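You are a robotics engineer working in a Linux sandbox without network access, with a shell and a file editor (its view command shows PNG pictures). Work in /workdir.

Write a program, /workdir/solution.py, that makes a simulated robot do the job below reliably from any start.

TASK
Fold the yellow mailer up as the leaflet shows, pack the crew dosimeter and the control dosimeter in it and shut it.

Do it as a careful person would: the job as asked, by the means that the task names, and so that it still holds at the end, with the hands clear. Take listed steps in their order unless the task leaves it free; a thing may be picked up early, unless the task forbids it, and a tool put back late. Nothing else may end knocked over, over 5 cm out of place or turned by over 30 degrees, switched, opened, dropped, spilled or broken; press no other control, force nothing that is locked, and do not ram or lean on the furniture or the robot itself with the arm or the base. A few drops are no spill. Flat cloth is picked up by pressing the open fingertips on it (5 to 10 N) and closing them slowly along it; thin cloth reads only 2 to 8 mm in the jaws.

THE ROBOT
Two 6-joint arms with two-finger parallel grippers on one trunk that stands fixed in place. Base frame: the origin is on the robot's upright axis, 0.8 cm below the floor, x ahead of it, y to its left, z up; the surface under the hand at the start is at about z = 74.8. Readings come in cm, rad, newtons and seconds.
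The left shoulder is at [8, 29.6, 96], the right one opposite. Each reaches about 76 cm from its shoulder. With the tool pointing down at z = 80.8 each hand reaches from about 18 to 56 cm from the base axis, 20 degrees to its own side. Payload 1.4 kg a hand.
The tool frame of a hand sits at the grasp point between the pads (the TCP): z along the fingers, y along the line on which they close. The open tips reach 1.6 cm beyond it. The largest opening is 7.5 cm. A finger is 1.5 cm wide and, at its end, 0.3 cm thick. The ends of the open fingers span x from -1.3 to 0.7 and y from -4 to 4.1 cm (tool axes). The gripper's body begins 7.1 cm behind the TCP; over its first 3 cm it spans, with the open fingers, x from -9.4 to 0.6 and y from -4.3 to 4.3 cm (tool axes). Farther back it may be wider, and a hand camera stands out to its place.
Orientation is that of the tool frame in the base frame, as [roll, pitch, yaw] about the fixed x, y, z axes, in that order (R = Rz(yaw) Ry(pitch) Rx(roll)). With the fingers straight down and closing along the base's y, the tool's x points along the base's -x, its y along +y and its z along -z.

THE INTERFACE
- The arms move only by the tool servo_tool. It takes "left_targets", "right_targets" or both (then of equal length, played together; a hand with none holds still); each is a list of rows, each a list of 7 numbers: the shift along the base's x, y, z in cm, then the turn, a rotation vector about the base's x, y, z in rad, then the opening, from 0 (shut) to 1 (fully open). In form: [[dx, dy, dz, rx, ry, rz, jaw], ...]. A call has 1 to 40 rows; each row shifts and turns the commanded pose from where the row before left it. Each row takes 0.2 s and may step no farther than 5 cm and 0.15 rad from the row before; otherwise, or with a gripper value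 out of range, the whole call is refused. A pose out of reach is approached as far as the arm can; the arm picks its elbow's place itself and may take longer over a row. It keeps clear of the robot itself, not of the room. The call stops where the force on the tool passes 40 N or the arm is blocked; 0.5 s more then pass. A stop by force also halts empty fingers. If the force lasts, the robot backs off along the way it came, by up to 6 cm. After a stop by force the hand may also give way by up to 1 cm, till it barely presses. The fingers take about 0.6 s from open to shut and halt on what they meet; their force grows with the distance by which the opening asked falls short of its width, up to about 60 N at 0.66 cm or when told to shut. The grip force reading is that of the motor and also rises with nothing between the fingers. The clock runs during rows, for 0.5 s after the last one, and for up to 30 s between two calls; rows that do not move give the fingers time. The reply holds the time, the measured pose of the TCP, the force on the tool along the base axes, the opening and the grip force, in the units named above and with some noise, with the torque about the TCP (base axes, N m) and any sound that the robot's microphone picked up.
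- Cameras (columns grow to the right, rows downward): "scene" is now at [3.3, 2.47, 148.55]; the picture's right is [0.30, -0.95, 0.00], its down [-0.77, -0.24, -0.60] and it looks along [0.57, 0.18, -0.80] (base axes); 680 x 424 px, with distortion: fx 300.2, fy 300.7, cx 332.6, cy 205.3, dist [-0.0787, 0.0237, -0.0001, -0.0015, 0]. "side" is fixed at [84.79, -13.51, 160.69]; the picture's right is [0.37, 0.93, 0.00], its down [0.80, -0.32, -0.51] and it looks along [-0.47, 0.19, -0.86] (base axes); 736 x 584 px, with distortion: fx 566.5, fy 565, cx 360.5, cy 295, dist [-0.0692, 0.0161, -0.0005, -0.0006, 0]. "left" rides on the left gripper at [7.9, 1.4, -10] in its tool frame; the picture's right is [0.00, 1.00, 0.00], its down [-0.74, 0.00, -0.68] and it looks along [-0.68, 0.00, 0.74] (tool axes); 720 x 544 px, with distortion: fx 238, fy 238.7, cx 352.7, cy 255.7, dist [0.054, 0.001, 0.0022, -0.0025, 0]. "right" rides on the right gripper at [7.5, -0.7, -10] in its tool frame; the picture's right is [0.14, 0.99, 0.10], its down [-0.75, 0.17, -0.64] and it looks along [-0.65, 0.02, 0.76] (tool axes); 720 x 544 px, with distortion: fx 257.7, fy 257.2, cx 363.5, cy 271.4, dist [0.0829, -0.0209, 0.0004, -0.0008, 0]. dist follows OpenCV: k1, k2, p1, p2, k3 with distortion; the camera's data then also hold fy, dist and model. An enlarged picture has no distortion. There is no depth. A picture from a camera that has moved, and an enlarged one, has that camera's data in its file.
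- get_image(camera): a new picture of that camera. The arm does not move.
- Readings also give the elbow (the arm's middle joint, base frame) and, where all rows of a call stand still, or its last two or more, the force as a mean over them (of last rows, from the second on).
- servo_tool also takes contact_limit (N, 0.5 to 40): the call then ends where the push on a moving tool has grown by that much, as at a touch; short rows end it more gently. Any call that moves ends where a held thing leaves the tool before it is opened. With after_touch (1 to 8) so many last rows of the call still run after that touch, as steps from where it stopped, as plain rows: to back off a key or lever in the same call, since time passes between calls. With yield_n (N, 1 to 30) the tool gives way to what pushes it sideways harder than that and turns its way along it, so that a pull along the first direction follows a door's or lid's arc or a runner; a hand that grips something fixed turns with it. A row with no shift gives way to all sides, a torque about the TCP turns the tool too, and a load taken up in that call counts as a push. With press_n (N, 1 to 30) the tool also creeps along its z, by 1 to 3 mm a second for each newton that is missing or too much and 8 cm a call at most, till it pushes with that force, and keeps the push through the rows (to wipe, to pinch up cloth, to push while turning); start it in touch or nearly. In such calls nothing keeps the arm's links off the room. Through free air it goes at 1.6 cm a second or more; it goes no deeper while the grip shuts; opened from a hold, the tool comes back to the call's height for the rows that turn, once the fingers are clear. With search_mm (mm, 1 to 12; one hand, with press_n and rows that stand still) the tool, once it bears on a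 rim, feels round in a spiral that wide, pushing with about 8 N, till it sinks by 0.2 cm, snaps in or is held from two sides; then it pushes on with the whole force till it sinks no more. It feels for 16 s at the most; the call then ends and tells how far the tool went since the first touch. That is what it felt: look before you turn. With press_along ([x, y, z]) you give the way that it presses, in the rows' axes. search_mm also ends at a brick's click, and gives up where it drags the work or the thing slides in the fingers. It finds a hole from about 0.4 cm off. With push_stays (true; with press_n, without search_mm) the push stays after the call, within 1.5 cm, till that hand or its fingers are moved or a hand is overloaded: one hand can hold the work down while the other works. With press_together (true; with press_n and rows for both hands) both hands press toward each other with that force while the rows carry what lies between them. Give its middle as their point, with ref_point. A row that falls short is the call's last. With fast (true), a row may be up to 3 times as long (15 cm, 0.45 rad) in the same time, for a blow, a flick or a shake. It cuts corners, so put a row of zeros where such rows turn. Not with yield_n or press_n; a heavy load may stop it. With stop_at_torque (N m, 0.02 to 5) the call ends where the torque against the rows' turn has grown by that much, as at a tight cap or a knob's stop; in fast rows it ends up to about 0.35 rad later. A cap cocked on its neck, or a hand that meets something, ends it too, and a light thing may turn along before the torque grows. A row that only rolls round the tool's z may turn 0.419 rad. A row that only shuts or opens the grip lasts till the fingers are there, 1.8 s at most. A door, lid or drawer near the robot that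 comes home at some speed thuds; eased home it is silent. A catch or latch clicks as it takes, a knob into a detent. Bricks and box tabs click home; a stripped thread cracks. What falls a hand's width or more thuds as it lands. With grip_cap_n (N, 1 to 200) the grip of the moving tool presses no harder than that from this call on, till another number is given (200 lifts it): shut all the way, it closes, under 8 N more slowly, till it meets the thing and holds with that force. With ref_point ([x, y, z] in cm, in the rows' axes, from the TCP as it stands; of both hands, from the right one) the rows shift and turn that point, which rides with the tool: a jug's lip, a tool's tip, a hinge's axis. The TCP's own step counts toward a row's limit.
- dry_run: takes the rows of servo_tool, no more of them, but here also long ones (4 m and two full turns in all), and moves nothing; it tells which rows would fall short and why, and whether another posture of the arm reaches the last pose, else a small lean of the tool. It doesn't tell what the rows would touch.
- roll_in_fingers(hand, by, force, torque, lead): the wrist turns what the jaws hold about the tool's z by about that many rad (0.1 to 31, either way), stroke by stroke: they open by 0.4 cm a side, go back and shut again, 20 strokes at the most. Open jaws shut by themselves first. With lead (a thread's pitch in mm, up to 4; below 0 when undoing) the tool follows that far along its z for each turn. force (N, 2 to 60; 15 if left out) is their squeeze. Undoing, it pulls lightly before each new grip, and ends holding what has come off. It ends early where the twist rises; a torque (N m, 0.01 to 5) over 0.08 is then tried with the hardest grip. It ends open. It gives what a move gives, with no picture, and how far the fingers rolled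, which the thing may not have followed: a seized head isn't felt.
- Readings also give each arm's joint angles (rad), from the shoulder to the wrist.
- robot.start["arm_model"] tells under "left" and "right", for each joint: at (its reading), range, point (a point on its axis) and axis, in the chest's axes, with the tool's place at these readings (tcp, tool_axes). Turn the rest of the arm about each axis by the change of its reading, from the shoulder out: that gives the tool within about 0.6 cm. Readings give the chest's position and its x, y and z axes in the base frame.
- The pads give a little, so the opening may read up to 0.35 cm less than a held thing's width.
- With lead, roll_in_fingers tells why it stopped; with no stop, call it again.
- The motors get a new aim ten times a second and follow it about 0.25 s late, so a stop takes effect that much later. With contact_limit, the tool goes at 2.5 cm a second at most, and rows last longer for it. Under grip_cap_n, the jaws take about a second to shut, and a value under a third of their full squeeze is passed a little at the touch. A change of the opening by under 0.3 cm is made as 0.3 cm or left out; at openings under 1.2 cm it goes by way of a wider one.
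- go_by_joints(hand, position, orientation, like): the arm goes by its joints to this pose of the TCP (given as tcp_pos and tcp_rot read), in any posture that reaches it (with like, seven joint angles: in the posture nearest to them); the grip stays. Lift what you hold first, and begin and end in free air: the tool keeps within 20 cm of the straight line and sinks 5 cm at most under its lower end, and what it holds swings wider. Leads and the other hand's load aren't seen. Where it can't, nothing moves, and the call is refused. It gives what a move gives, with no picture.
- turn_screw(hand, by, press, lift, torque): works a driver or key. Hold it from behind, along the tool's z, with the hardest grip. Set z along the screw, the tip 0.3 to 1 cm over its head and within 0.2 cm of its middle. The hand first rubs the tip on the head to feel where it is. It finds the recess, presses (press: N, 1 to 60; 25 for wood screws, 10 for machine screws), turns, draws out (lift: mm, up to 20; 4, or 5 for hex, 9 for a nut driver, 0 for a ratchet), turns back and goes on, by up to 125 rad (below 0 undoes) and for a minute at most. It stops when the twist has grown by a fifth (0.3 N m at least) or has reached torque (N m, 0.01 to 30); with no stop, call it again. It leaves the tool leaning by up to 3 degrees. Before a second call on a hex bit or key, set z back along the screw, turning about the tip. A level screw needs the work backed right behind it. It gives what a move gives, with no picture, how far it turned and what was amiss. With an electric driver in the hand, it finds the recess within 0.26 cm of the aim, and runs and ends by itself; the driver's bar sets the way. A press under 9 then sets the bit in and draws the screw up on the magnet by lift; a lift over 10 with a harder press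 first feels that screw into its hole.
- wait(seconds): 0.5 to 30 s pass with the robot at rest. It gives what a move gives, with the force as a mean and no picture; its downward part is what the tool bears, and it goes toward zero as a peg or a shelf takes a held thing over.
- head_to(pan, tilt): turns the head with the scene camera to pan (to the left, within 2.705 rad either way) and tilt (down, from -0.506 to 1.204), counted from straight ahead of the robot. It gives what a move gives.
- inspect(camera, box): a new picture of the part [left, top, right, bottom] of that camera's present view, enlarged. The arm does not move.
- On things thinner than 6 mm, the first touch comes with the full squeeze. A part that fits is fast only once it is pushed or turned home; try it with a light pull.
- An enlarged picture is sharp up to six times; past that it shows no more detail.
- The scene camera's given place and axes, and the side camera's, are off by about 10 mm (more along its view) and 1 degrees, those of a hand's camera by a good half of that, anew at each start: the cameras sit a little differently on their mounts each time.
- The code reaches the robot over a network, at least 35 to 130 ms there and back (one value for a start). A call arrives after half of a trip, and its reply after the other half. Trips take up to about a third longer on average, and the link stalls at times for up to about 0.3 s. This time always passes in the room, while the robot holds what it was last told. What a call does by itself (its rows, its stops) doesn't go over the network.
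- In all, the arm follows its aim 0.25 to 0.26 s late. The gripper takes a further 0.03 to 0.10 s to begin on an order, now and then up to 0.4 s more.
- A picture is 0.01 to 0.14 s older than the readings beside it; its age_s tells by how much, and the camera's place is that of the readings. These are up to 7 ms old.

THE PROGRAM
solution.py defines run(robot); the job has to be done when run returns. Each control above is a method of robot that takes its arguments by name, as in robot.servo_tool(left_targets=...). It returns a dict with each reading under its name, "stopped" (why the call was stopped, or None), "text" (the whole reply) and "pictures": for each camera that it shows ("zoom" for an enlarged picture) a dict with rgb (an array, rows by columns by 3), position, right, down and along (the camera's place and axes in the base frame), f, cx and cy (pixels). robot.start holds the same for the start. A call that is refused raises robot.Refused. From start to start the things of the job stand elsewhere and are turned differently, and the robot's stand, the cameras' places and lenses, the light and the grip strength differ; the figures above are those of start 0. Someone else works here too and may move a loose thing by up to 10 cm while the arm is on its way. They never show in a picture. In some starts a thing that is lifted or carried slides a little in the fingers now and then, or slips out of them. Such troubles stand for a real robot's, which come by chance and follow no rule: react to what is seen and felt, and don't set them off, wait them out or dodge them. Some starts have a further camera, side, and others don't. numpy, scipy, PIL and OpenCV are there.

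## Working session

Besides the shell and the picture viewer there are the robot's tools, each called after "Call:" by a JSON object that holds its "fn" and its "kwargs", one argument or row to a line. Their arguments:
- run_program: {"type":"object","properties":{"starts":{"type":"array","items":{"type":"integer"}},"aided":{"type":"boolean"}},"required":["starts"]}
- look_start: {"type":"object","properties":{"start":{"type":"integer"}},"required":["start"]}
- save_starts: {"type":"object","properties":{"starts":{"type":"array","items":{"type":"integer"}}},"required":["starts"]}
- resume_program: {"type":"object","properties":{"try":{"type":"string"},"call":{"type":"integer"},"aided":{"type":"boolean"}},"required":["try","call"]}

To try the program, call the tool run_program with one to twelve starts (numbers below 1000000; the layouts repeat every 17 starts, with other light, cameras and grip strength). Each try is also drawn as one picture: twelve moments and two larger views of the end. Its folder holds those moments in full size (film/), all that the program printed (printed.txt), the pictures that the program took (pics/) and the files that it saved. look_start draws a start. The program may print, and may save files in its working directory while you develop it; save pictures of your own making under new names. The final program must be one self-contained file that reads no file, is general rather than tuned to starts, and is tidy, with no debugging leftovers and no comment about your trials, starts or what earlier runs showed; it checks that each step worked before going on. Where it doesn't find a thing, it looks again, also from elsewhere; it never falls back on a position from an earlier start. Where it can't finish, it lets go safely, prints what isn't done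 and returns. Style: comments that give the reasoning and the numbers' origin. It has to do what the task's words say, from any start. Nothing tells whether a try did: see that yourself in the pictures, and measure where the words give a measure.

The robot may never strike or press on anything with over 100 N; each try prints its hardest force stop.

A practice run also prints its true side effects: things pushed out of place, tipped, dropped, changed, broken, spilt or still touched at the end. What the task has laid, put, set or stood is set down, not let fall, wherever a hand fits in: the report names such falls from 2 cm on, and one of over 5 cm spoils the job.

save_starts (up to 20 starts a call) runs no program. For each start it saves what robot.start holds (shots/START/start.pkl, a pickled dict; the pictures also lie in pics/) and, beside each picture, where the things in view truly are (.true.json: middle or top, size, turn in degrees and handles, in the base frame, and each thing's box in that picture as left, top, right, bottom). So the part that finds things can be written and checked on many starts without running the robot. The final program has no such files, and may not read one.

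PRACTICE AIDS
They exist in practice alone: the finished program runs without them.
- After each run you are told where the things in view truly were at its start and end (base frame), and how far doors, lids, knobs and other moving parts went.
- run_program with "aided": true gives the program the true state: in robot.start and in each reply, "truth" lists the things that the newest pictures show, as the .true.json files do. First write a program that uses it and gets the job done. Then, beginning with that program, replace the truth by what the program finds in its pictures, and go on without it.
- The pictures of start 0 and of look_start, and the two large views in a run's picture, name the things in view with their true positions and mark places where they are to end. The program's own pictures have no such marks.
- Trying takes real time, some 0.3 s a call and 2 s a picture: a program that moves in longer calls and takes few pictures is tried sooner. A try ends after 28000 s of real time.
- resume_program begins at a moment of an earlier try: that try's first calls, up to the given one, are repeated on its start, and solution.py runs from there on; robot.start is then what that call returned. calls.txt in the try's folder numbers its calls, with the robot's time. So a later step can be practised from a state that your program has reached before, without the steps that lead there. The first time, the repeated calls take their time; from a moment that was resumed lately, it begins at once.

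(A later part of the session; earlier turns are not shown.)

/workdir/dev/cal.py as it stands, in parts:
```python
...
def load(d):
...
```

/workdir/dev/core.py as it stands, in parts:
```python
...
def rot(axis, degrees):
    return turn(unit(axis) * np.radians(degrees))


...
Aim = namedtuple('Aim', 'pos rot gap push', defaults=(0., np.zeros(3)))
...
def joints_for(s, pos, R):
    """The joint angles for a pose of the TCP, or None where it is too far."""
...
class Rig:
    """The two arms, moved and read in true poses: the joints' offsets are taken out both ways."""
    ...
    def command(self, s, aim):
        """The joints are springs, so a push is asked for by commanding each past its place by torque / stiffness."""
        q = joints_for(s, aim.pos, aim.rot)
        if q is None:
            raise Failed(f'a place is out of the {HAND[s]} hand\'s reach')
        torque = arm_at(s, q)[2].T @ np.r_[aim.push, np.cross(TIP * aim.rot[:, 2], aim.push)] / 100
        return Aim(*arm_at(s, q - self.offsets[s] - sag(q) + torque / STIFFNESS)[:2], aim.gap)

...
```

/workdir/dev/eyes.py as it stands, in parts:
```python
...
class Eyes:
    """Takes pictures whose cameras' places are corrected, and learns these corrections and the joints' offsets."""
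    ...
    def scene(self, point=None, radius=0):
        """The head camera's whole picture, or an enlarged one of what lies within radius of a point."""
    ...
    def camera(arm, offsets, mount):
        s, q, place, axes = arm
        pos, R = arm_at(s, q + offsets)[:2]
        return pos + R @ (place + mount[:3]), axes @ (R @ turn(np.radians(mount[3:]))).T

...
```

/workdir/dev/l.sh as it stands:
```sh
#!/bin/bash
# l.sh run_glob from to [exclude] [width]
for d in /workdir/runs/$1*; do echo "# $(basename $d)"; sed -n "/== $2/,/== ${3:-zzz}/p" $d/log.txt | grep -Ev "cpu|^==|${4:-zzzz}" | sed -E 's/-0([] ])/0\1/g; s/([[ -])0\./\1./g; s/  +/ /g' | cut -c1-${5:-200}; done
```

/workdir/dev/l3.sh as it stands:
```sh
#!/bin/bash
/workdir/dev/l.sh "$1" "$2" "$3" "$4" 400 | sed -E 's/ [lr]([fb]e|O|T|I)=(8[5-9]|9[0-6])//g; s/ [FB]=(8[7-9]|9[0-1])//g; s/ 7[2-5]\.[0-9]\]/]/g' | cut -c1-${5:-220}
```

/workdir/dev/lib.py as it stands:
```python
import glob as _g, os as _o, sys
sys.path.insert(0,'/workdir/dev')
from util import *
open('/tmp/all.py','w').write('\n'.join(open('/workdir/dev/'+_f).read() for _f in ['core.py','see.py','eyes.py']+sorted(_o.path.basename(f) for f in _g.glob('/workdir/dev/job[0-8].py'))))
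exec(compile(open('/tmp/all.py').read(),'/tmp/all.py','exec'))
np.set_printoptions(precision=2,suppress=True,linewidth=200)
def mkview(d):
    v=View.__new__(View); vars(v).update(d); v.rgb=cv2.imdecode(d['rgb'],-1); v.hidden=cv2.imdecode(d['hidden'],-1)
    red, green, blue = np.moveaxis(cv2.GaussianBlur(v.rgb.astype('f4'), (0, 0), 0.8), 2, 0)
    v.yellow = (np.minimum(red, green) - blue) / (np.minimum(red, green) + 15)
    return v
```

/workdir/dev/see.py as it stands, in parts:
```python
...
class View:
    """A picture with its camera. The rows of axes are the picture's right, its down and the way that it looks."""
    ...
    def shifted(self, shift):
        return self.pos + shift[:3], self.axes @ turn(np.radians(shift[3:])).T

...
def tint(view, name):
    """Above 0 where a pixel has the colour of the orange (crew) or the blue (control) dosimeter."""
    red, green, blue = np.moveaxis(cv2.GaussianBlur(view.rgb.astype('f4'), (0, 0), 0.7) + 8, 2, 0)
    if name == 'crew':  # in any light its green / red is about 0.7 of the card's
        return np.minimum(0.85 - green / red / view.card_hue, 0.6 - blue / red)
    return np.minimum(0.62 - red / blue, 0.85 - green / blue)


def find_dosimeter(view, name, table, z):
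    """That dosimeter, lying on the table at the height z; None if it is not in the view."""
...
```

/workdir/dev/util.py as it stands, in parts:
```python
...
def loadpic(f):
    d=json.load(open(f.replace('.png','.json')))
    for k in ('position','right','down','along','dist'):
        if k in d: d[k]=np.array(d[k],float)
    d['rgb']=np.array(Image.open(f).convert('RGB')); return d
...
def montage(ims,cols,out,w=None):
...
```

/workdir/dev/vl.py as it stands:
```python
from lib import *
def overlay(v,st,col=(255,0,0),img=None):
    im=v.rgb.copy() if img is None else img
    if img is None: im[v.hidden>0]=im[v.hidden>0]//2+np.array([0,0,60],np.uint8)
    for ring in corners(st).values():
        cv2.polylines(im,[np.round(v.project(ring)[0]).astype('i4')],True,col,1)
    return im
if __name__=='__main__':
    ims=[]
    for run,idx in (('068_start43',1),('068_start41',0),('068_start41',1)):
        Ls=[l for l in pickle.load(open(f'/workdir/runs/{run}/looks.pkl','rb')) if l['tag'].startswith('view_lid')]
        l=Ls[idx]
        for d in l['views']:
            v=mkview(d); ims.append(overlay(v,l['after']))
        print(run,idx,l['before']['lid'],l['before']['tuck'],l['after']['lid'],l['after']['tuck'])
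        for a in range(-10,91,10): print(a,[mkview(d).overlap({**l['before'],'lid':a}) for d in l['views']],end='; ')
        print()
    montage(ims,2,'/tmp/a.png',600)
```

```bash
cd /workdir/dev && cat > q.py <<'E'
from vl import *
ims=[]
for r in ('082_start64','082_start65','082_start66'):
    C=pickle.load(open(f'/workdir/runs/{r}/check.pkl','rb')); st=C['packcrew'][1]; head=st['eyes']['head']; hue=st['eyes']['hues']
    fs=sorted(glob.glob(f'/workdir/runs/{r}/pics/*_scene.png'))
    v=View(loadpic(fs[-1])); v.pos,v.axes=v.shifted(head); v.card_hue=hue[None]
    print(r,hue,find_dosimeter(v,'crew',st['job']['table'],st['job']['box']['z']))
    print([os.path.basename(f) for f in sorted(glob.glob(f'/workdir/runs/{r}/pics/*.png'))[-12:]])
    im=v.rgb.copy(); ims.append(im[60:330,100:580].copy()); im[tint(v,'crew')>0]=(255,0,255); ims.append(im[60:330,100:580])
montage(ims,2,'/tmp/a.png',800)
E
python3 q.py; ./l3.sh 082_start65 packcrew zzz zzz 150 | head; ./l3.sh 082_start66 packcrew zzz zzz 150 | head -30
```

```text
082_start64 {None: np.float64(0.8392857142857143), -1: np.float64(0.8015267175572519), 1: np.float64(0.8223140495867769)} None
['300_left.png', '301_right.png', '302_zoom.png', '307_scene.png', '309_scene.png', '310_left.png', '311_right.png', '313_scene.png', '314_left.png', '315_right.png', '316_zoom.png', '321_zoom.png']
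082_start65 {None: np.float64(0.9245283018867925), -1: np.float64(0.8877551020408163), 1: np.float64(0.8888888888888888)} Brick(foot=array([ 65.74, -22.55,  73.8 ]), yaw=148.99448776245117, length=7.980088233947754, width=4.5811028480529785)
['296_right.png', '298_zoom.png', '299_scene.png', '300_zoom.png', '302_right.png', '303_zoom.png', '308_zoom.png', '309_scene.png', '310_zoom.png', '312_right.png', '313_zoom.png', '318_zoom.png']
082_start66 {None: np.float64(0.9166666666666666), -1: np.float64(0.8888888888888888), 1: np.float64(0.9090909090909091)} None
['313_right.png', '314_zoom.png', '319_zoom.png', '320_scene.png', '322_scene.png', '323_left.png', '324_right.png', '326_scene.png', '327_left.png', '328_right.png', '329_zoom.png', '334_zoom.png']
# 082_start65
477 withdraw:6 l e[-.1 -.3 .2] F[-2 -1 -1] :: [38.8 1.9] -87/0
 LOOK packed:2 [385 392] [38.6 .6] -89/0 tuck=3 TRUE [38.8 1.9] -87/0
482 carry:17 r e[.3 -.1 .1] F[0 0 0] g7.5 :: [38.8 1.9] -87/0 tuck=4
 IK! carry:36 1 -1
482 carry:36 r e[40.1 26.4 -13.6] F[0 0 0] g7.5 :: [38.8 1.9] -87/0 tuck=4
RETRY a place is out of the right hand's reach
485 withdraw:6 l e[.1 .1 .2] F[0 1 1] :: [38.8 1.9] -87/0 tuck=4
 IK! withdraw:6 1 -1
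485 withdraw:6 r e[32.2 14.8 -7.1] F[-1 1 0] g7.5 :: [38.8 1.9] -87/0 tuck=4
# 082_start66
453 withdraw:6 l e[-.3 -.1 .1] F[-1 -1 -1] :: [39.2 .2] -90/0
 LOOK packed:2 [399 409] [38.7 .6] -89/0 lid=3 tuck=2 TRUE [39.2 .2] -90/0
458 carry:17 r e[-.0 .1 .2] F[0 0 0] g7.5 :: [39.2 .2] -90/0 tuck=4
460 carry:21 r e[.2 .1 .3] F[1 1 1] g7.5 :: [39.2 .2] -90/0
464 carry:22 r e[.0 .1 .1] F[0 0 0] g4.45 :: [39.2 .2] -90/0
468 carry:26 r e[-.1 -.2 -.1] F[2 0 -1] g4.45 :: [39.2 .2] -90/0 tuck=4
 LOOK carry:28 [397 406] [38.7 .6] -89/0 lid=3 tuck=2 TRUE [39.2 .2] -90/0 tuck=4
472 carry:29 r e[-.1 -.1 -.2] F[-2 -1 -1] g4.45 :: [39.2 .2] -90/0 tuck=4
474 set_down:1 r e[-.1 -.1 .1] F[-1 -1 1] g4.45 :: [39.2 .2] -90/0
476 set_down:3 r e[-.0 .0 -.1] F[1 0 -1] g5.37 :: [39.2 .2] -90/0
477 set_down:4 r e[-.1 -.1 -.5] F[0 0 0] g5.37 :: [39.2 .2] -90/0
480 carry:32 r e[-.0 -.1 -.2] F[-2 -1 0] :: [39.2 .2] -90/0 tuck=4
483 carry:36 r e[.0 .2 -.1] F[-1 0 -1] :: [39.2 .2] -90/0 tuck=4
 LOOK packed:2 [398 410] [38.7 .6] -89/0 lid=3 tuck=2 TRUE [39.2 .2] -90/0 tuck=4
486 dosimeter:7 l e[-.0 -.2 -.3] F[1 0 0] r e[.0 .2 -.1] F[0 0 -1] :: [39.2 .2] -90/0
488 dosimeter:7 l e[-.3 -.2 .2] F[0 -1 0] r e[-.1 -.1 .1] F[-2 0 0] :: [39.2 .2] -90/0
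RETRY the crew dosimeter is not seen
491 withdraw:6 l e[.0 .1 .1] F[0 1 1] :: [39.2 .2] -90/0
494 withdraw:6 r e[-.0 .1 .1] F[1 -1 0] g2.21 :: [39.2 .2] -90/0
 LOOK packed:2 [400 410] [38.7 .6] -89/0 lid=3 tuck=2 TRUE [39.2 .2] -90/0
497 dosimeter:7 l e[.2 -.1 -.1] F[-1 0 0] r e[.3 .1 -.1] F[1 0 0] :: [39.2 .2] -90/0
499 dosimeter:7 l e[-.2 -.0 .1] F[-1 0 0] r e[-.4 -.2 .1] F[-1 0 0] :: [39.2 .2] -90/0
RETRY the crew dosimeter is not seen
502 withdraw:6 l e[.1 .1 .2] F[0 0 1] :: [39.2 .2] -90/0
506 withdraw:6 r e[-.2 .1 .1] F[-2 0 -1] g1.9 :: [39.2 .2] -90/0
 LOOK packed:2 [396 406] [38.7 .6] -89/0 lid=3 tuck=2 TRUE [39.2 .2] -90/0
509 dosimeter:7 l e[.1 .1 -.2] F[0 0 0] r e[.3 .1 -.2] F[0 1 0] :: [39.2 .2] -90/0
511 dosimeter:7 l e[-.1 .4 .2] F[0 0 0] r e[-.1 -.1 .1] F[1 0 0] :: [39.2 .2] -90/0
RETRY the crew dosimeter is not seen
```

View /tmp/a.png

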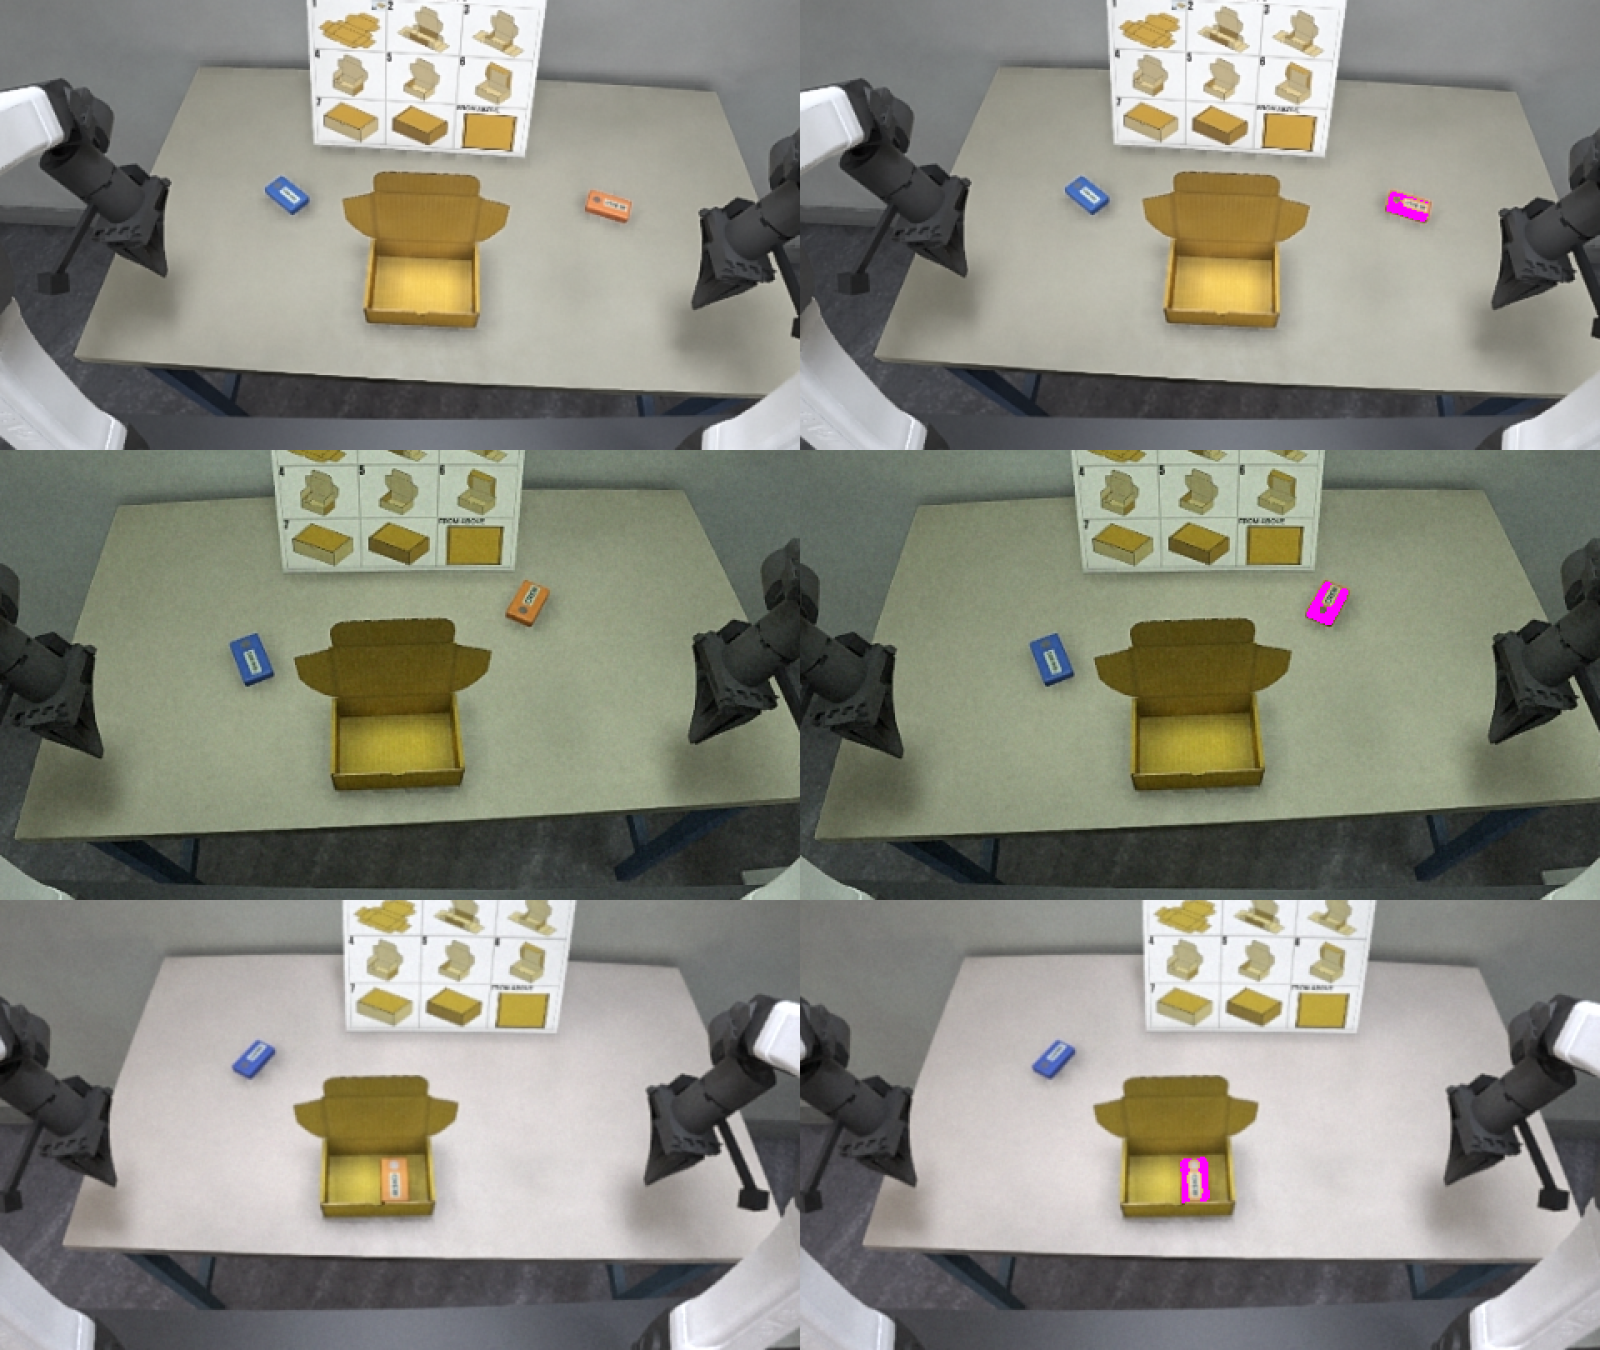

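```bash
cd /workdir/dev && ls ../shots | tr '\n' ' '; ls ../shots/$(ls ../shots | head -1)/pics; python3 -c "
import json,glob
f=sorted(glob.glob('/workdir/shots/*/pics/*scene.true.json'))[0]; d=json.load(open(f)); print(str(d)[:700])"; ls ../runs/082_start65/pics | head -5; cat util.py | head -40; df -h /workdir | tail -1
```

```text
0 1 10 11 12 13 14 15 16 2 3 4 5 6 7 8 9 000_left.json
000_left.png
000_left.true.json
000_right.json
000_right.png
000_right.true.json
000_scene.json
000_scene.png
000_scene.true.json
000_side.json
000_side.png
000_side.true.json
{'time_s': 0.0, 'things': [{'name': 'yellow mailer', 'centre': [38.9, 10.6, 74.9], 'size': [18.8, 11.8, 0.2], 'yaw': -24.0, 'tilt': 0, 'foot_top_z': [74.8, 75.0], 'box': [299, 229, 367, 304]}, {'name': 'crew dosimeter', 'centre': [29.8, 34.0, 75.7], 'size': [8.0, 4.5, 1.8], 'yaw': -125.0, 'tilt': 0, 'foot_top_z': [74.8, 76.6], 'box': [229, 252, 259, 284]}, {'name': 'yellow mailer inside', 'top': [39.1, 11.0, 75.0], 'size': [14.9, 9.2], 'yaw': -24.0}, {'name': 'control dosimeter', 'centre': [36.5, -17.2, 75.7], 'size': [8.0, 4.5, 1.8], 'yaw': 42.0, 'tilt': 0, 'foot_top_z': [74.8, 76.6], 'box': [427, 283, 461, 320]}, {'name': 'yellow mailer left back ear', 'centre': [31.5, 22.9, 74.9], 'handle
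000_left.json
000_left.png
000_right.json
000_right.png
000_scene.json
import numpy as np, json, glob, cv2, pickle, sys, os
from PIL import Image
def loadpic(f):
    d=json.load(open(f.replace('.png','.json')))
    for k in ('position','right','down','along','dist'):
        if k in d: d[k]=np.array(d[k],float)
    d['rgb']=np.array(Image.open(f).convert('RGB')); return d
def proj(c,P):
    d=np.atleast_2d(P)-c['position']; z=d@c['along']; x=d@c['right']/z; y=d@c['down']/z
    k1,k2,p1,p2,k3=c.get('dist',np.zeros(5)); r2=x*x+y*y; g=1+k1*r2+k2*r2**2+k3*r2**3
    return np.c_[c['cx']+c['f']*(x*g+2*p1*x*y+p2*(r2+2*x*x)),c['cy']+c.get('fy',c['f'])*(y*g+p1*(r2+2*y*y)+2*p2*x*y)]
def montage(ims,cols,out,w=None):
    w=w or max(i.shape[1] for i in ims)
    ims=[cv2.resize(i,(w,int(i.shape[0]*w/i.shape[1])),interpolation=cv2.INTER_AREA) for i in ims]
    rows=[]
    for a in range(0,len(ims),cols):
        h=max(i.shape[0] for i in ims[a:a+cols]); R=np.zeros((h,w*cols,3),np.uint8)
        for k,i in enumerate(ims[a:a+cols]): R[:i.shape[0],k*w:k*w+w]=i
        rows.append(R)
    Image.fromarray(np.vstack(rows)).save(out)
/dev/vda        252G  6.7G   75G   9% /
```

View /workdir/runs/082_start65/pics/296_right.png

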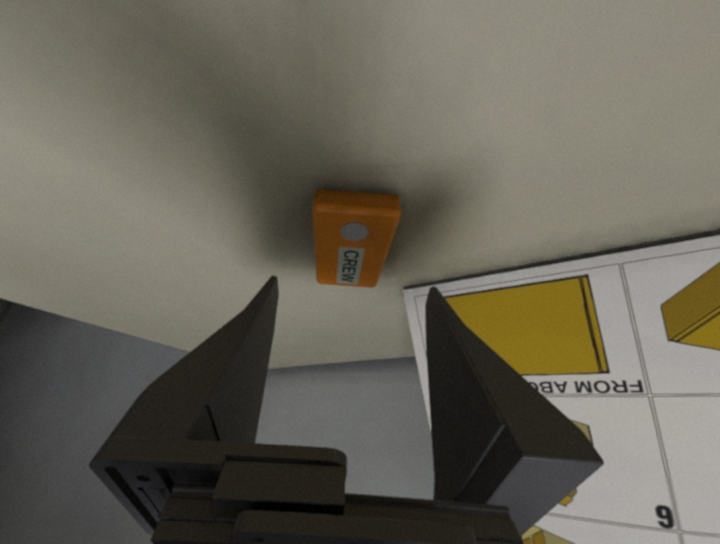

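```bash
cd /workdir/dev && cat > q.py <<'E'
from vl import *
r='082_start65'
C=pickle.load(open(f'/workdir/runs/{r}/check.pkl','rb')); st=C['packcrew'][1]
h=[h for h in pickle.load(open(f'/workdir/runs/{r}/hist.pkl','rb')) if h['tag']=='carry:17'][0]
rig=Rig.__new__(Rig); rig.offsets=st['rig']['offsets']; s=1
v=View(loadpic(f'/workdir/runs/{r}/pics/296_right.png')); p=Aim(*h['pose'][s][1:]); read=rig.command(s,p); q=joints_for(s,*p[:2]); print(q,rig.offsets)
v.arm=s,q-rig.offsets[s],read.rot.T@(v.pos-read.pos),v.axes@read.rot
v.pos,v.axes=Eyes.camera(v.arm,rig.offsets[s],st['eyes']['mounts'][s]); v.card_hue=st['eyes']['hues'][s]
print(find_dosimeter(v,'crew',st['job']['table'],st['job']['box']['z']),st['job']['box']['z'],st['eyes']['head'])
v=View(loadpic(f'/workdir/runs/{r}/pics/300_zoom.png')); v.pos,v.axes=v.shifted(st['eyes']['head']); v.card_hue=st['eyes']['hues'][None]
print(find_dosimeter(v,'crew',st['job']['table'],st['job']['box']['z']))
E
python3 q.py; ./l3.sh 081_start65 packcrew packcontrol zzz 150 | cut -c1-100| head -40
```

```text
[0.19 1.29 0.44 1.01 1.89 0.65] {-1: array([ 0.04, -0.  , -0.01, -0.05,  0.  ,  0.01]), 1: array([-0.05,  0.01,  0.  ,  0.04, -0.02, -0.  ])}
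Brick(foot=array([ 67.54, -23.8 ,  73.8 ]), yaw=148.87129974365234, length=8.841449737548828, width=4.9635725021362305) 73.79774283203832 [ 1.29  0.63 -2.35 -0.64  0.02 -2.02]
Brick(foot=array([ 65.62, -22.64,  73.8 ]), yaw=149.31772994995117, length=8.439266204833984, width=4.759599685668945)
# 081_start65
475 withdraw:6 l e[-.1 .1 .3] F[-1 0 0] :: [38.9 1.5] -87/0
 LOOK packed:2 [386 388] [38.7 .2] -89/0 F=86 tuck=2 TRUE [38.9 1.5] -87/0
481 shove:12 r e[-.0 .0 .1] F[1 -1 1] :: [38.9 1.5] -87/0
484 bear:5 r e[-.6 -.0 -.7] F[-2 0 5] :: [38.9 1.5] -87/0
486 shove:15 r e[-.2 -.2 -.7] F[1 2 4] :: [38.9 1.5] -87/0
490 shove:16 r e[.1 .1 -.3] F[1 0 0] :: [38.9 1.5] -87/0 tuck=3
 LOOK packed:2 [387 390] [38.7 .2] -89/0 F=86 tuck=2 TRUE [38.9 1.5] -87/0 tuck=3
495 shove:12 r e[-.1 .1 .2] F[-1 0 1] :: [38.9 1.5] -87/0
498 bear:5 r e[-1.0 -.1 -.7] F[-1 -1 6] :: [38.9 1.5] -87/0
500 shove:15 r e[-.5 -.3 -.7] F[1 2 4] :: [38.9 1.5] -87/0
504 shove:16 r e[-.1 -.1 -.3] F[1 0 0] :: [38.9 1.5] -87/0 tuck=3
 LOOK packed:2 [387 391] [38.7 .2] -89/0 F=86 tuck=2 TRUE [38.9 1.5] -87/0 tuck=3
510 shove:12 r e[-.0 -.0 .2] F[0 0 1] :: [38.9 1.5] -87/0
512 bear:5 r e[-.9 -.0 -.7] F[-1 0 5] :: [38.9 1.5] -87/0
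514 shove:15 r e[-.4 -.2 -.7] F[1 0 5] :: [38.9 1.5] -87/0
518 shove:16 r e[.1 -.1 -.0] F[2 -1 1] :: [38.9 1.5] -87/0 tuck=3
 LOOK packed:2 [389 393] [38.7 .2] -89/0 F=86 tuck=2 TRUE [38.9 1.5] -87/0 tuck=3
524 shove:12 r e[.1 -.1 .5] F[1 0 0] :: [38.9 1.5] -87/0
526 bear:5 r e[-.9 -.2 -.7] F[-4 0 6] :: [38.9 1.5] -87/0
528 shove:15 r e[-.5 .0 -.7] F[4 0 4] :: [38.9 1.5] -87/0
533 shove:16 r e[.3 .0 .0] F[1 -1 1] :: [38.9 1.5] -87/0 tuck=3
 LOOK packed:2 [387 388] [38.7 .2] -89/0 F=86 tuck=2 TRUE [38.9 1.5] -87/0 tuck=3
538 carry:17 r e[.2 -.0 .4] F[-2 -1 0] g7.47 :: [38.9 1.5] -87/0
540 carry:21 r e[.2 .1 .4] F[0 0 0] g7.47 :: [38.9 1.5] -87/0
544 carry:22 r e[-.0 .1 -.1] F[-2 -1 0] g4.92 :: [38.9 1.5] -87/0
548 carry:26 r e[-.2 -.3 -.4] F[0 1 -1] g4.92 :: [38.9 1.5] -87/0 tuck=3
 LOOK carry:28 [388 392] [38.7 .2] -89/0 F=86 tuck=2 TRUE [38.9 1.5] -87/0 tuck=3
552 carry:29 r e[-.2 -.2 -.2] F[-1 -1 0] g4.92 :: [38.9 1.5] -87/0 tuck=3
554 set_down:1 r e[-.3 -.1 .4] F[-1 0 1] g4.92 :: [38.9 1.5] -87/0
556 set_down:3 r e[.0 .0 .0] F[0 0 0] g5.82 :: [38.9 1.5] -87/0
557 set_down:4 r e[-.2 -.3 -.5] F[-1 0 0] g5.82 :: [38.9 1.5] -87/0
560 carry:32 r e[.0 .0 -.1] F[-1 -1 0] g1.32 :: [38.9 1.5] -87/0 tuck=3
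563 carry:36 r e[.2 -.0 -.1] F[1 0 1] :: [38.9 1.5] -87/0 tuck=3
 LOOK packed:2 [385 387] [38.7 .2] -89/0 F=86 tuck=2 TRUE [38.9 1.5] -87/0 tuck=3
```

Call:
{"fn": "save_starts", "kwargs": {
  "starts": [100,101,102,103,104,105,106,107,108,109,110,111,112,113,114,115,116,117,118,119]
}}

```text
shots/100: start.pkl, pics/000_scene.true.json, pics/000_right.true.json, pics/000_left.true.json, pics/000_side.true.json
shots/101: start.pkl, pics/000_scene.true.json, pics/000_right.true.json, pics/000_left.true.json, pics/000_side.true.json
shots/102: start.pkl, pics/000_scene.true.json, pics/000_right.true.json, pics/000_left.true.json, pics/000_side.true.json
shots/103: start.pkl, pics/000_scene.true.json, pics/000_right.true.json, pics/000_left.true.json, pics/000_side.true.json
shots/104: start.pkl, pics/000_scene.true.json, pics/000_right.true.json, pics/000_left.true.json, pics/000_side.true.json
shots/105: start.pkl, pics/000_scene.true.json, pics/000_right.true.json, pics/000_left.true.json, pics/000_side.true.json
shots/106: start.pkl, pics/000_scene.true.json, pics/000_right.true.json, pics/000_left.true.json, pics/000_side.true.json
shots/107: start.pkl, pics/000_scene.true.json, pics/000_right.true.json, pics/000_left.true.json, pics/000_side.true.json
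shots/108: start.pkl, pics/000_scene.true.json, pics/000_right.true.json, pics/000_left.true.json, pics/000_side.true.json
shots/109: start.pkl, pics/000_scene.true.json, pics/000_right.true.json, pics/000_left.true.json, pics/000_side.true.json
shots/110: start.pkl, pics/000_scene.true.json, pics/000_right.true.json, pics/000_left.true.json, pics/000_side.true.json
shots/111: start.pkl, pics/000_scene.true.json, pics/000_right.true.json, pics/000_left.true.json, pics/000_side.true.json
shots/112: start.pkl, pics/000_scene.true.json, pics/000_right.true.json, pics/000_left.true.json, pics/000_side.true.json
shots/113: start.pkl, pics/000_scene.true.json, pics/000_right.true.json, pics/000_left.true.json, pics/000_side.true.json
shots/114: start.pkl, pics/000_scene.true.json, pics/000_right.true.json, pics/000_left.true.json, pics/000_side.true.json
shots/115: start.pkl, pics/000_scene.true.json, pics/000_right.true.json, pics/000_left.true.json, pics/000_side.true.json
shots/116: start.pkl, pics/000_scene.true.json, pics/000_right.true.json, pics/000_left.true.json, pics/000_side.true.json
shots/117: start.pkl, pics/000_scene.true.json, pics/000_right.true.json, pics/000_left.true.json, pics/000_side.true.json
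shots/118: start.pkl, pics/000_scene.true.json, pics/000_right.true.json, pics/000_left.true.json, pics/000_side.true.json
shots/119: start.pkl, pics/000_scene.true.json, pics/000_right.true.json, pics/000_left.true.json, pics/000_side.true.json
```

Call:
{"fn": "save_starts", "kwargs": {
  "starts": [120,121,122,123,124,125,126,127,128,129,130,131,132,133,134,135,136,137,64,66]
}}

```text
shots/120: start.pkl, pics/000_scene.true.json, pics/000_right.true.json, pics/000_left.true.json, pics/000_side.true.json
shots/121: start.pkl, pics/000_scene.true.json, pics/000_right.true.json, pics/000_left.true.json, pics/000_side.true.json
shots/122: start.pkl, pics/000_scene.true.json, pics/000_right.true.json, pics/000_left.true.json, pics/000_side.true.json
shots/123: start.pkl, pics/000_scene.true.json, pics/000_right.true.json, pics/000_left.true.json, pics/000_side.true.json
shots/124: start.pkl, pics/000_scene.true.json, pics/000_right.true.json, pics/000_left.true.json, pics/000_side.true.json
shots/125: start.pkl, pics/000_scene.true.json, pics/000_right.true.json, pics/000_left.true.json, pics/000_side.true.json
shots/126: start.pkl, pics/000_scene.true.json, pics/000_right.true.json, pics/000_left.true.json, pics/000_side.true.json
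shots/127: start.pkl, pics/000_scene.true.json, pics/000_right.true.json, pics/000_left.true.json, pics/000_side.true.json
shots/128: start.pkl, pics/000_scene.true.json, pics/000_right.true.json, pics/000_left.true.json, pics/000_side.true.json
shots/129: start.pkl, pics/000_scene.true.json, pics/000_right.true.json, pics/000_left.true.json, pics/000_side.true.json
shots/130: start.pkl, pics/000_scene.true.json, pics/000_right.true.json, pics/000_left.true.json, pics/000_side.true.json
shots/131: start.pkl, pics/000_scene.true.json, pics/000_right.true.json, pics/000_left.true.json, pics/000_side.true.json
shots/132: start.pkl, pics/000_scene.true.json, pics/000_right.true.json, pics/000_left.true.json, pics/000_side.true.json
shots/133: start.pkl, pics/000_scene.true.json, pics/000_right.true.json, pics/000_left.true.json, pics/000_side.true.json
shots/134: start.pkl, pics/000_scene.true.json, pics/000_right.true.json, pics/000_left.true.json, pics/000_side.true.json
shots/135: start.pkl, pics/000_scene.true.json, pics/000_right.true.json, pics/000_left.true.json, pics/000_side.true.json
shots/136: start.pkl, pics/000_scene.true.json, pics/000_right.true.json, pics/000_left.true.json, pics/000_side.true.json
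shots/137: start.pkl, pics/000_scene.true.json, pics/000_right.true.json, pics/000_left.true.json, pics/000_side.true.json
shots/64: start.pkl, pics/000_scene.true.json, pics/000_right.true.json, pics/000_left.true.json, pics/000_side.true.json
shots/66: start.pkl, pics/000_scene.true.json, pics/000_right.true.json, pics/000_left.true.json, pics/000_side.true.json
```

```bash
cd /workdir/dev && cat > q.py <<'E'
from vl import *
rows=[];tiles=[]
for d in sorted(glob.glob('/workdir/shots/*'),key=lambda d:int(d.split('/')[-1])):
  for cam in ('scene','side'):
    f=f'{d}/pics/000_{cam}.png'
    if not os.path.exists(f): continue
    im=np.array(Image.open(f).convert('RGB')); T={t['name']:t for t in json.load(open(f.replace('.png','.true.json')))['things']}
    if not all(k in T for k in ('yellow mailer','crew dosimeter','control dosimeter')): continue
    b=cv2.GaussianBlur(im.astype('f4'),(0,0),.7)+8
    def px(n,key,m=0):
        l,t,r,bo=T[n]['box']; P=b[max(t-m,0):bo+m,max(l-m,0):r+m].reshape(-1,3); k=key(P); return np.median(P[k>=np.percentile(k,70)],0)
    c=px('yellow mailer',lambda P:P[:,1]-P[:,2]); o=px('crew dosimeter',lambda P:P[:,0]-P[:,1]); u=px('control dosimeter',lambda P:P[:,2]-P[:,0])
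    l,t,r,bo=T['crew dosimeter']['box']; tb=np.median(b[max(t-15,0):bo+15,max(l-15,0):r+15].reshape(-1,3),0)
    h=lambda p:(p[1]-p[2])/(p[0]-p[2])
    rows.append([int(d.split('/')[-1]),cam=='side',*c,*o,*u,*tb])
A=np.array(rows); np.save('/tmp/col.npy',A)
c,o,u,t=A[:,2:5],A[:,5:8],A[:,8:11],A[:,11:14]
def pr(n,x): print(n,np.round(np.percentile(x,[0,3,25,50,75,97,100]),2))
h=lambda p:(p[:,1]-p[:,2])/(p[:,0]-p[:,2])
print(len(A))
pr('card h',h(c));pr('or h',h(o));pr('ratio',h(o)/h(c));pr('or g/r / card',o[:,1]/o[:,0]/(c[:,1]/c[:,0]));pr('or b/r',o[:,2]/o[:,0]);pr('card b/r',c[:,2]/c[:,0]);pr('tab b/r',t[:,2]/t[:,0]);pr('tab g/r',t[:,1]/t[:,0])
def e(p): return (p[:,2]+h(c)*(p[:,0]-p[:,2])-p[:,1])/p[:,0]
pr('or deficit',e(o));pr('tab deficit',e(t))
pr('blue r/b',u[:,0]/u[:,2]);pr('blue g/b',u[:,1]/u[:,2]);pr('tab r/b',t[:,0]/t[:,2])
y=lambda p:(np.minimum(p[:,0],p[:,1])-p[:,2])/(np.minimum(p[:,0],p[:,1])+7)
pr('card y',y(c));pr('tab y',y(t));pr('diff',y(c)-y(t));pr('ratio',y(t)/y(c))
for r,n,(x,yy) in (('064','313',(457,186)),('066','326',(331,229))):
    im=np.array(Image.open(f'/workdir/runs/082_start{r[1:]}/pics/{n}_scene.png'))+8.; print(im[yy,x-2:x+3],im[yy+30,x])
E
python3 q.py
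```

```text
Traceback (most recent call last):
  File "/workdir/dev/q.py", line 12, in <module>
    c=px('yellow mailer',lambda P:P[:,1]-P[:,2]); o=px('crew dosimeter',lambda P:P[:,0]-P[:,1]); u=px('control dosimeter',lambda P:P[:,2]-P[:,0])
                                                    ~~^^^^^^^^^^^^^^^^^^^^^^^^^^^^^^^^^^^^^^^^^
  File "/workdir/dev/q.py", line 11, in px
    l,t,r,bo=T[n]['box']; P=b[max(t-m,0):bo+m,max(l-m,0):r+m].reshape(-1,3); k=key(P); return np.median(P[k>=np.percentile(k,70)],0)
             ~~~~^^^^^^^
KeyError: 'box'
```

```bash
cd /workdir/dev && sed -i "s/\['things'\]}/['things'] if 'box' in t}/" q.py && python3 q.py
```

```text
108
card h [0.59 0.62 0.71 0.76 0.81 0.89 0.93]
or h [0.22 0.27 0.36 0.41 0.46 0.52 0.57]
ratio [0.36 0.43 0.5  0.54 0.58 0.63 0.65]
or g/r / card [0.67 0.69 0.72 0.74 0.77 0.81 0.84]
or b/r [0.17 0.22 0.32 0.35 0.39 0.5  0.56]
card b/r [0.14 0.18 0.27 0.31 0.35 0.43 0.48]
tab b/r [0.51 0.59 0.76 0.81 0.87 0.96 0.99]
tab g/r [0.69 0.79 0.88 0.92 0.96 1.04 1.05]
or deficit [0.15 0.18 0.21 0.22 0.25 0.27 0.29]
tab deficit [-0.07 -0.05  0.01  0.03  0.06  0.13  0.17]
blue r/b [0.33 0.36 0.41 0.45 0.48 0.61 0.84]
blue g/b [0.52 0.54 0.59 0.63 0.66 0.73 0.85]
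tab r/b [1.01 1.04 1.15 1.23 1.32 1.69 1.94]
card y [0.43 0.48 0.56 0.59 0.65 0.75 0.78]
tab y [-0.01  0.02  0.08  0.11  0.15  0.26  0.35]
diff [0.18 0.33 0.44 0.48 0.55 0.64 0.68]
ratio [-0.02  0.04  0.12  0.18  0.24  0.43  0.61]
[[164.  98.  62.]
 [169.  99.  63.]
 [176. 104.  65.]
 [187. 114.  73.]
 [203. 126.  84.]] [194. 195. 182.]
[[228. 173.  94.]
 [243. 183. 107.]
 [241. 180. 112.]
 [237. 182. 123.]
 [236. 198. 154.]] [207. 203. 204.]
```

```bash
cd /workdir/dev && cat > q.py <<'E'
from vl import *
A=np.load('/tmp/col.npy')
c,o,u,t=A[:,2:5],A[:,5:8],A[:,8:11],A[:,11:14]
y=lambda p:(np.minimum(p[:,0],p[:,1])-p[:,2])/(np.minimum(p[:,0],p[:,1])+7)
idx=list(np.argsort(-y(t)/y(c))[:4])+list(np.argsort(-u[:,0]/u[:,2])[:2])+list(np.argsort(-o[:,2]/o[:,0]/(t[:,2]/t[:,0]))[:3])
print(A[idx,:2].T)
montage([np.array(Image.open(f'/workdir/shots/{int(A[i,0])}/pics/000_{"side" if A[i,1] else "scene"}.png').convert('RGB'))[:424] for i in idx],3,'/tmp/a.png',520)
c,o,u=c/t,o/t,u/t
def pr(n,x): print(n,np.round(np.percentile(x,[0,3,25,50,75,97,100]),2))
h=lambda p:(p[:,1]-p[:,2])/(p[:,0]-p[:,2])
pr('card h',h(c));pr('or h',h(o));pr('ratio',h(o)/h(c));pr('or b/r',o[:,2]/o[:,0]);pr('blue r/b',u[:,0]/u[:,2]);pr('blue g/b',u[:,1]/u[:,2])
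E
python3 q.py
```

```text
[[ 13.  64.  64.  14. 137. 136.  13.  64. 125.]
 [  0.   0.   1.   0.   1.   1.   0.   0.   1.]]
card h [0.66 0.7  0.79 0.84 0.91 1.1  1.33]
or h [-0.02  0.24  0.34  0.42  0.48  0.59  0.64]
ratio [-0.03  0.32  0.44  0.49  0.54  0.6   0.61]
or b/r [0.2  0.27 0.38 0.44 0.5  0.64 0.74]
blue r/b [0.21 0.26 0.32 0.36 0.4  0.5  0.59]
blue g/b [0.43 0.45 0.51 0.55 0.58 0.65 0.72]
```

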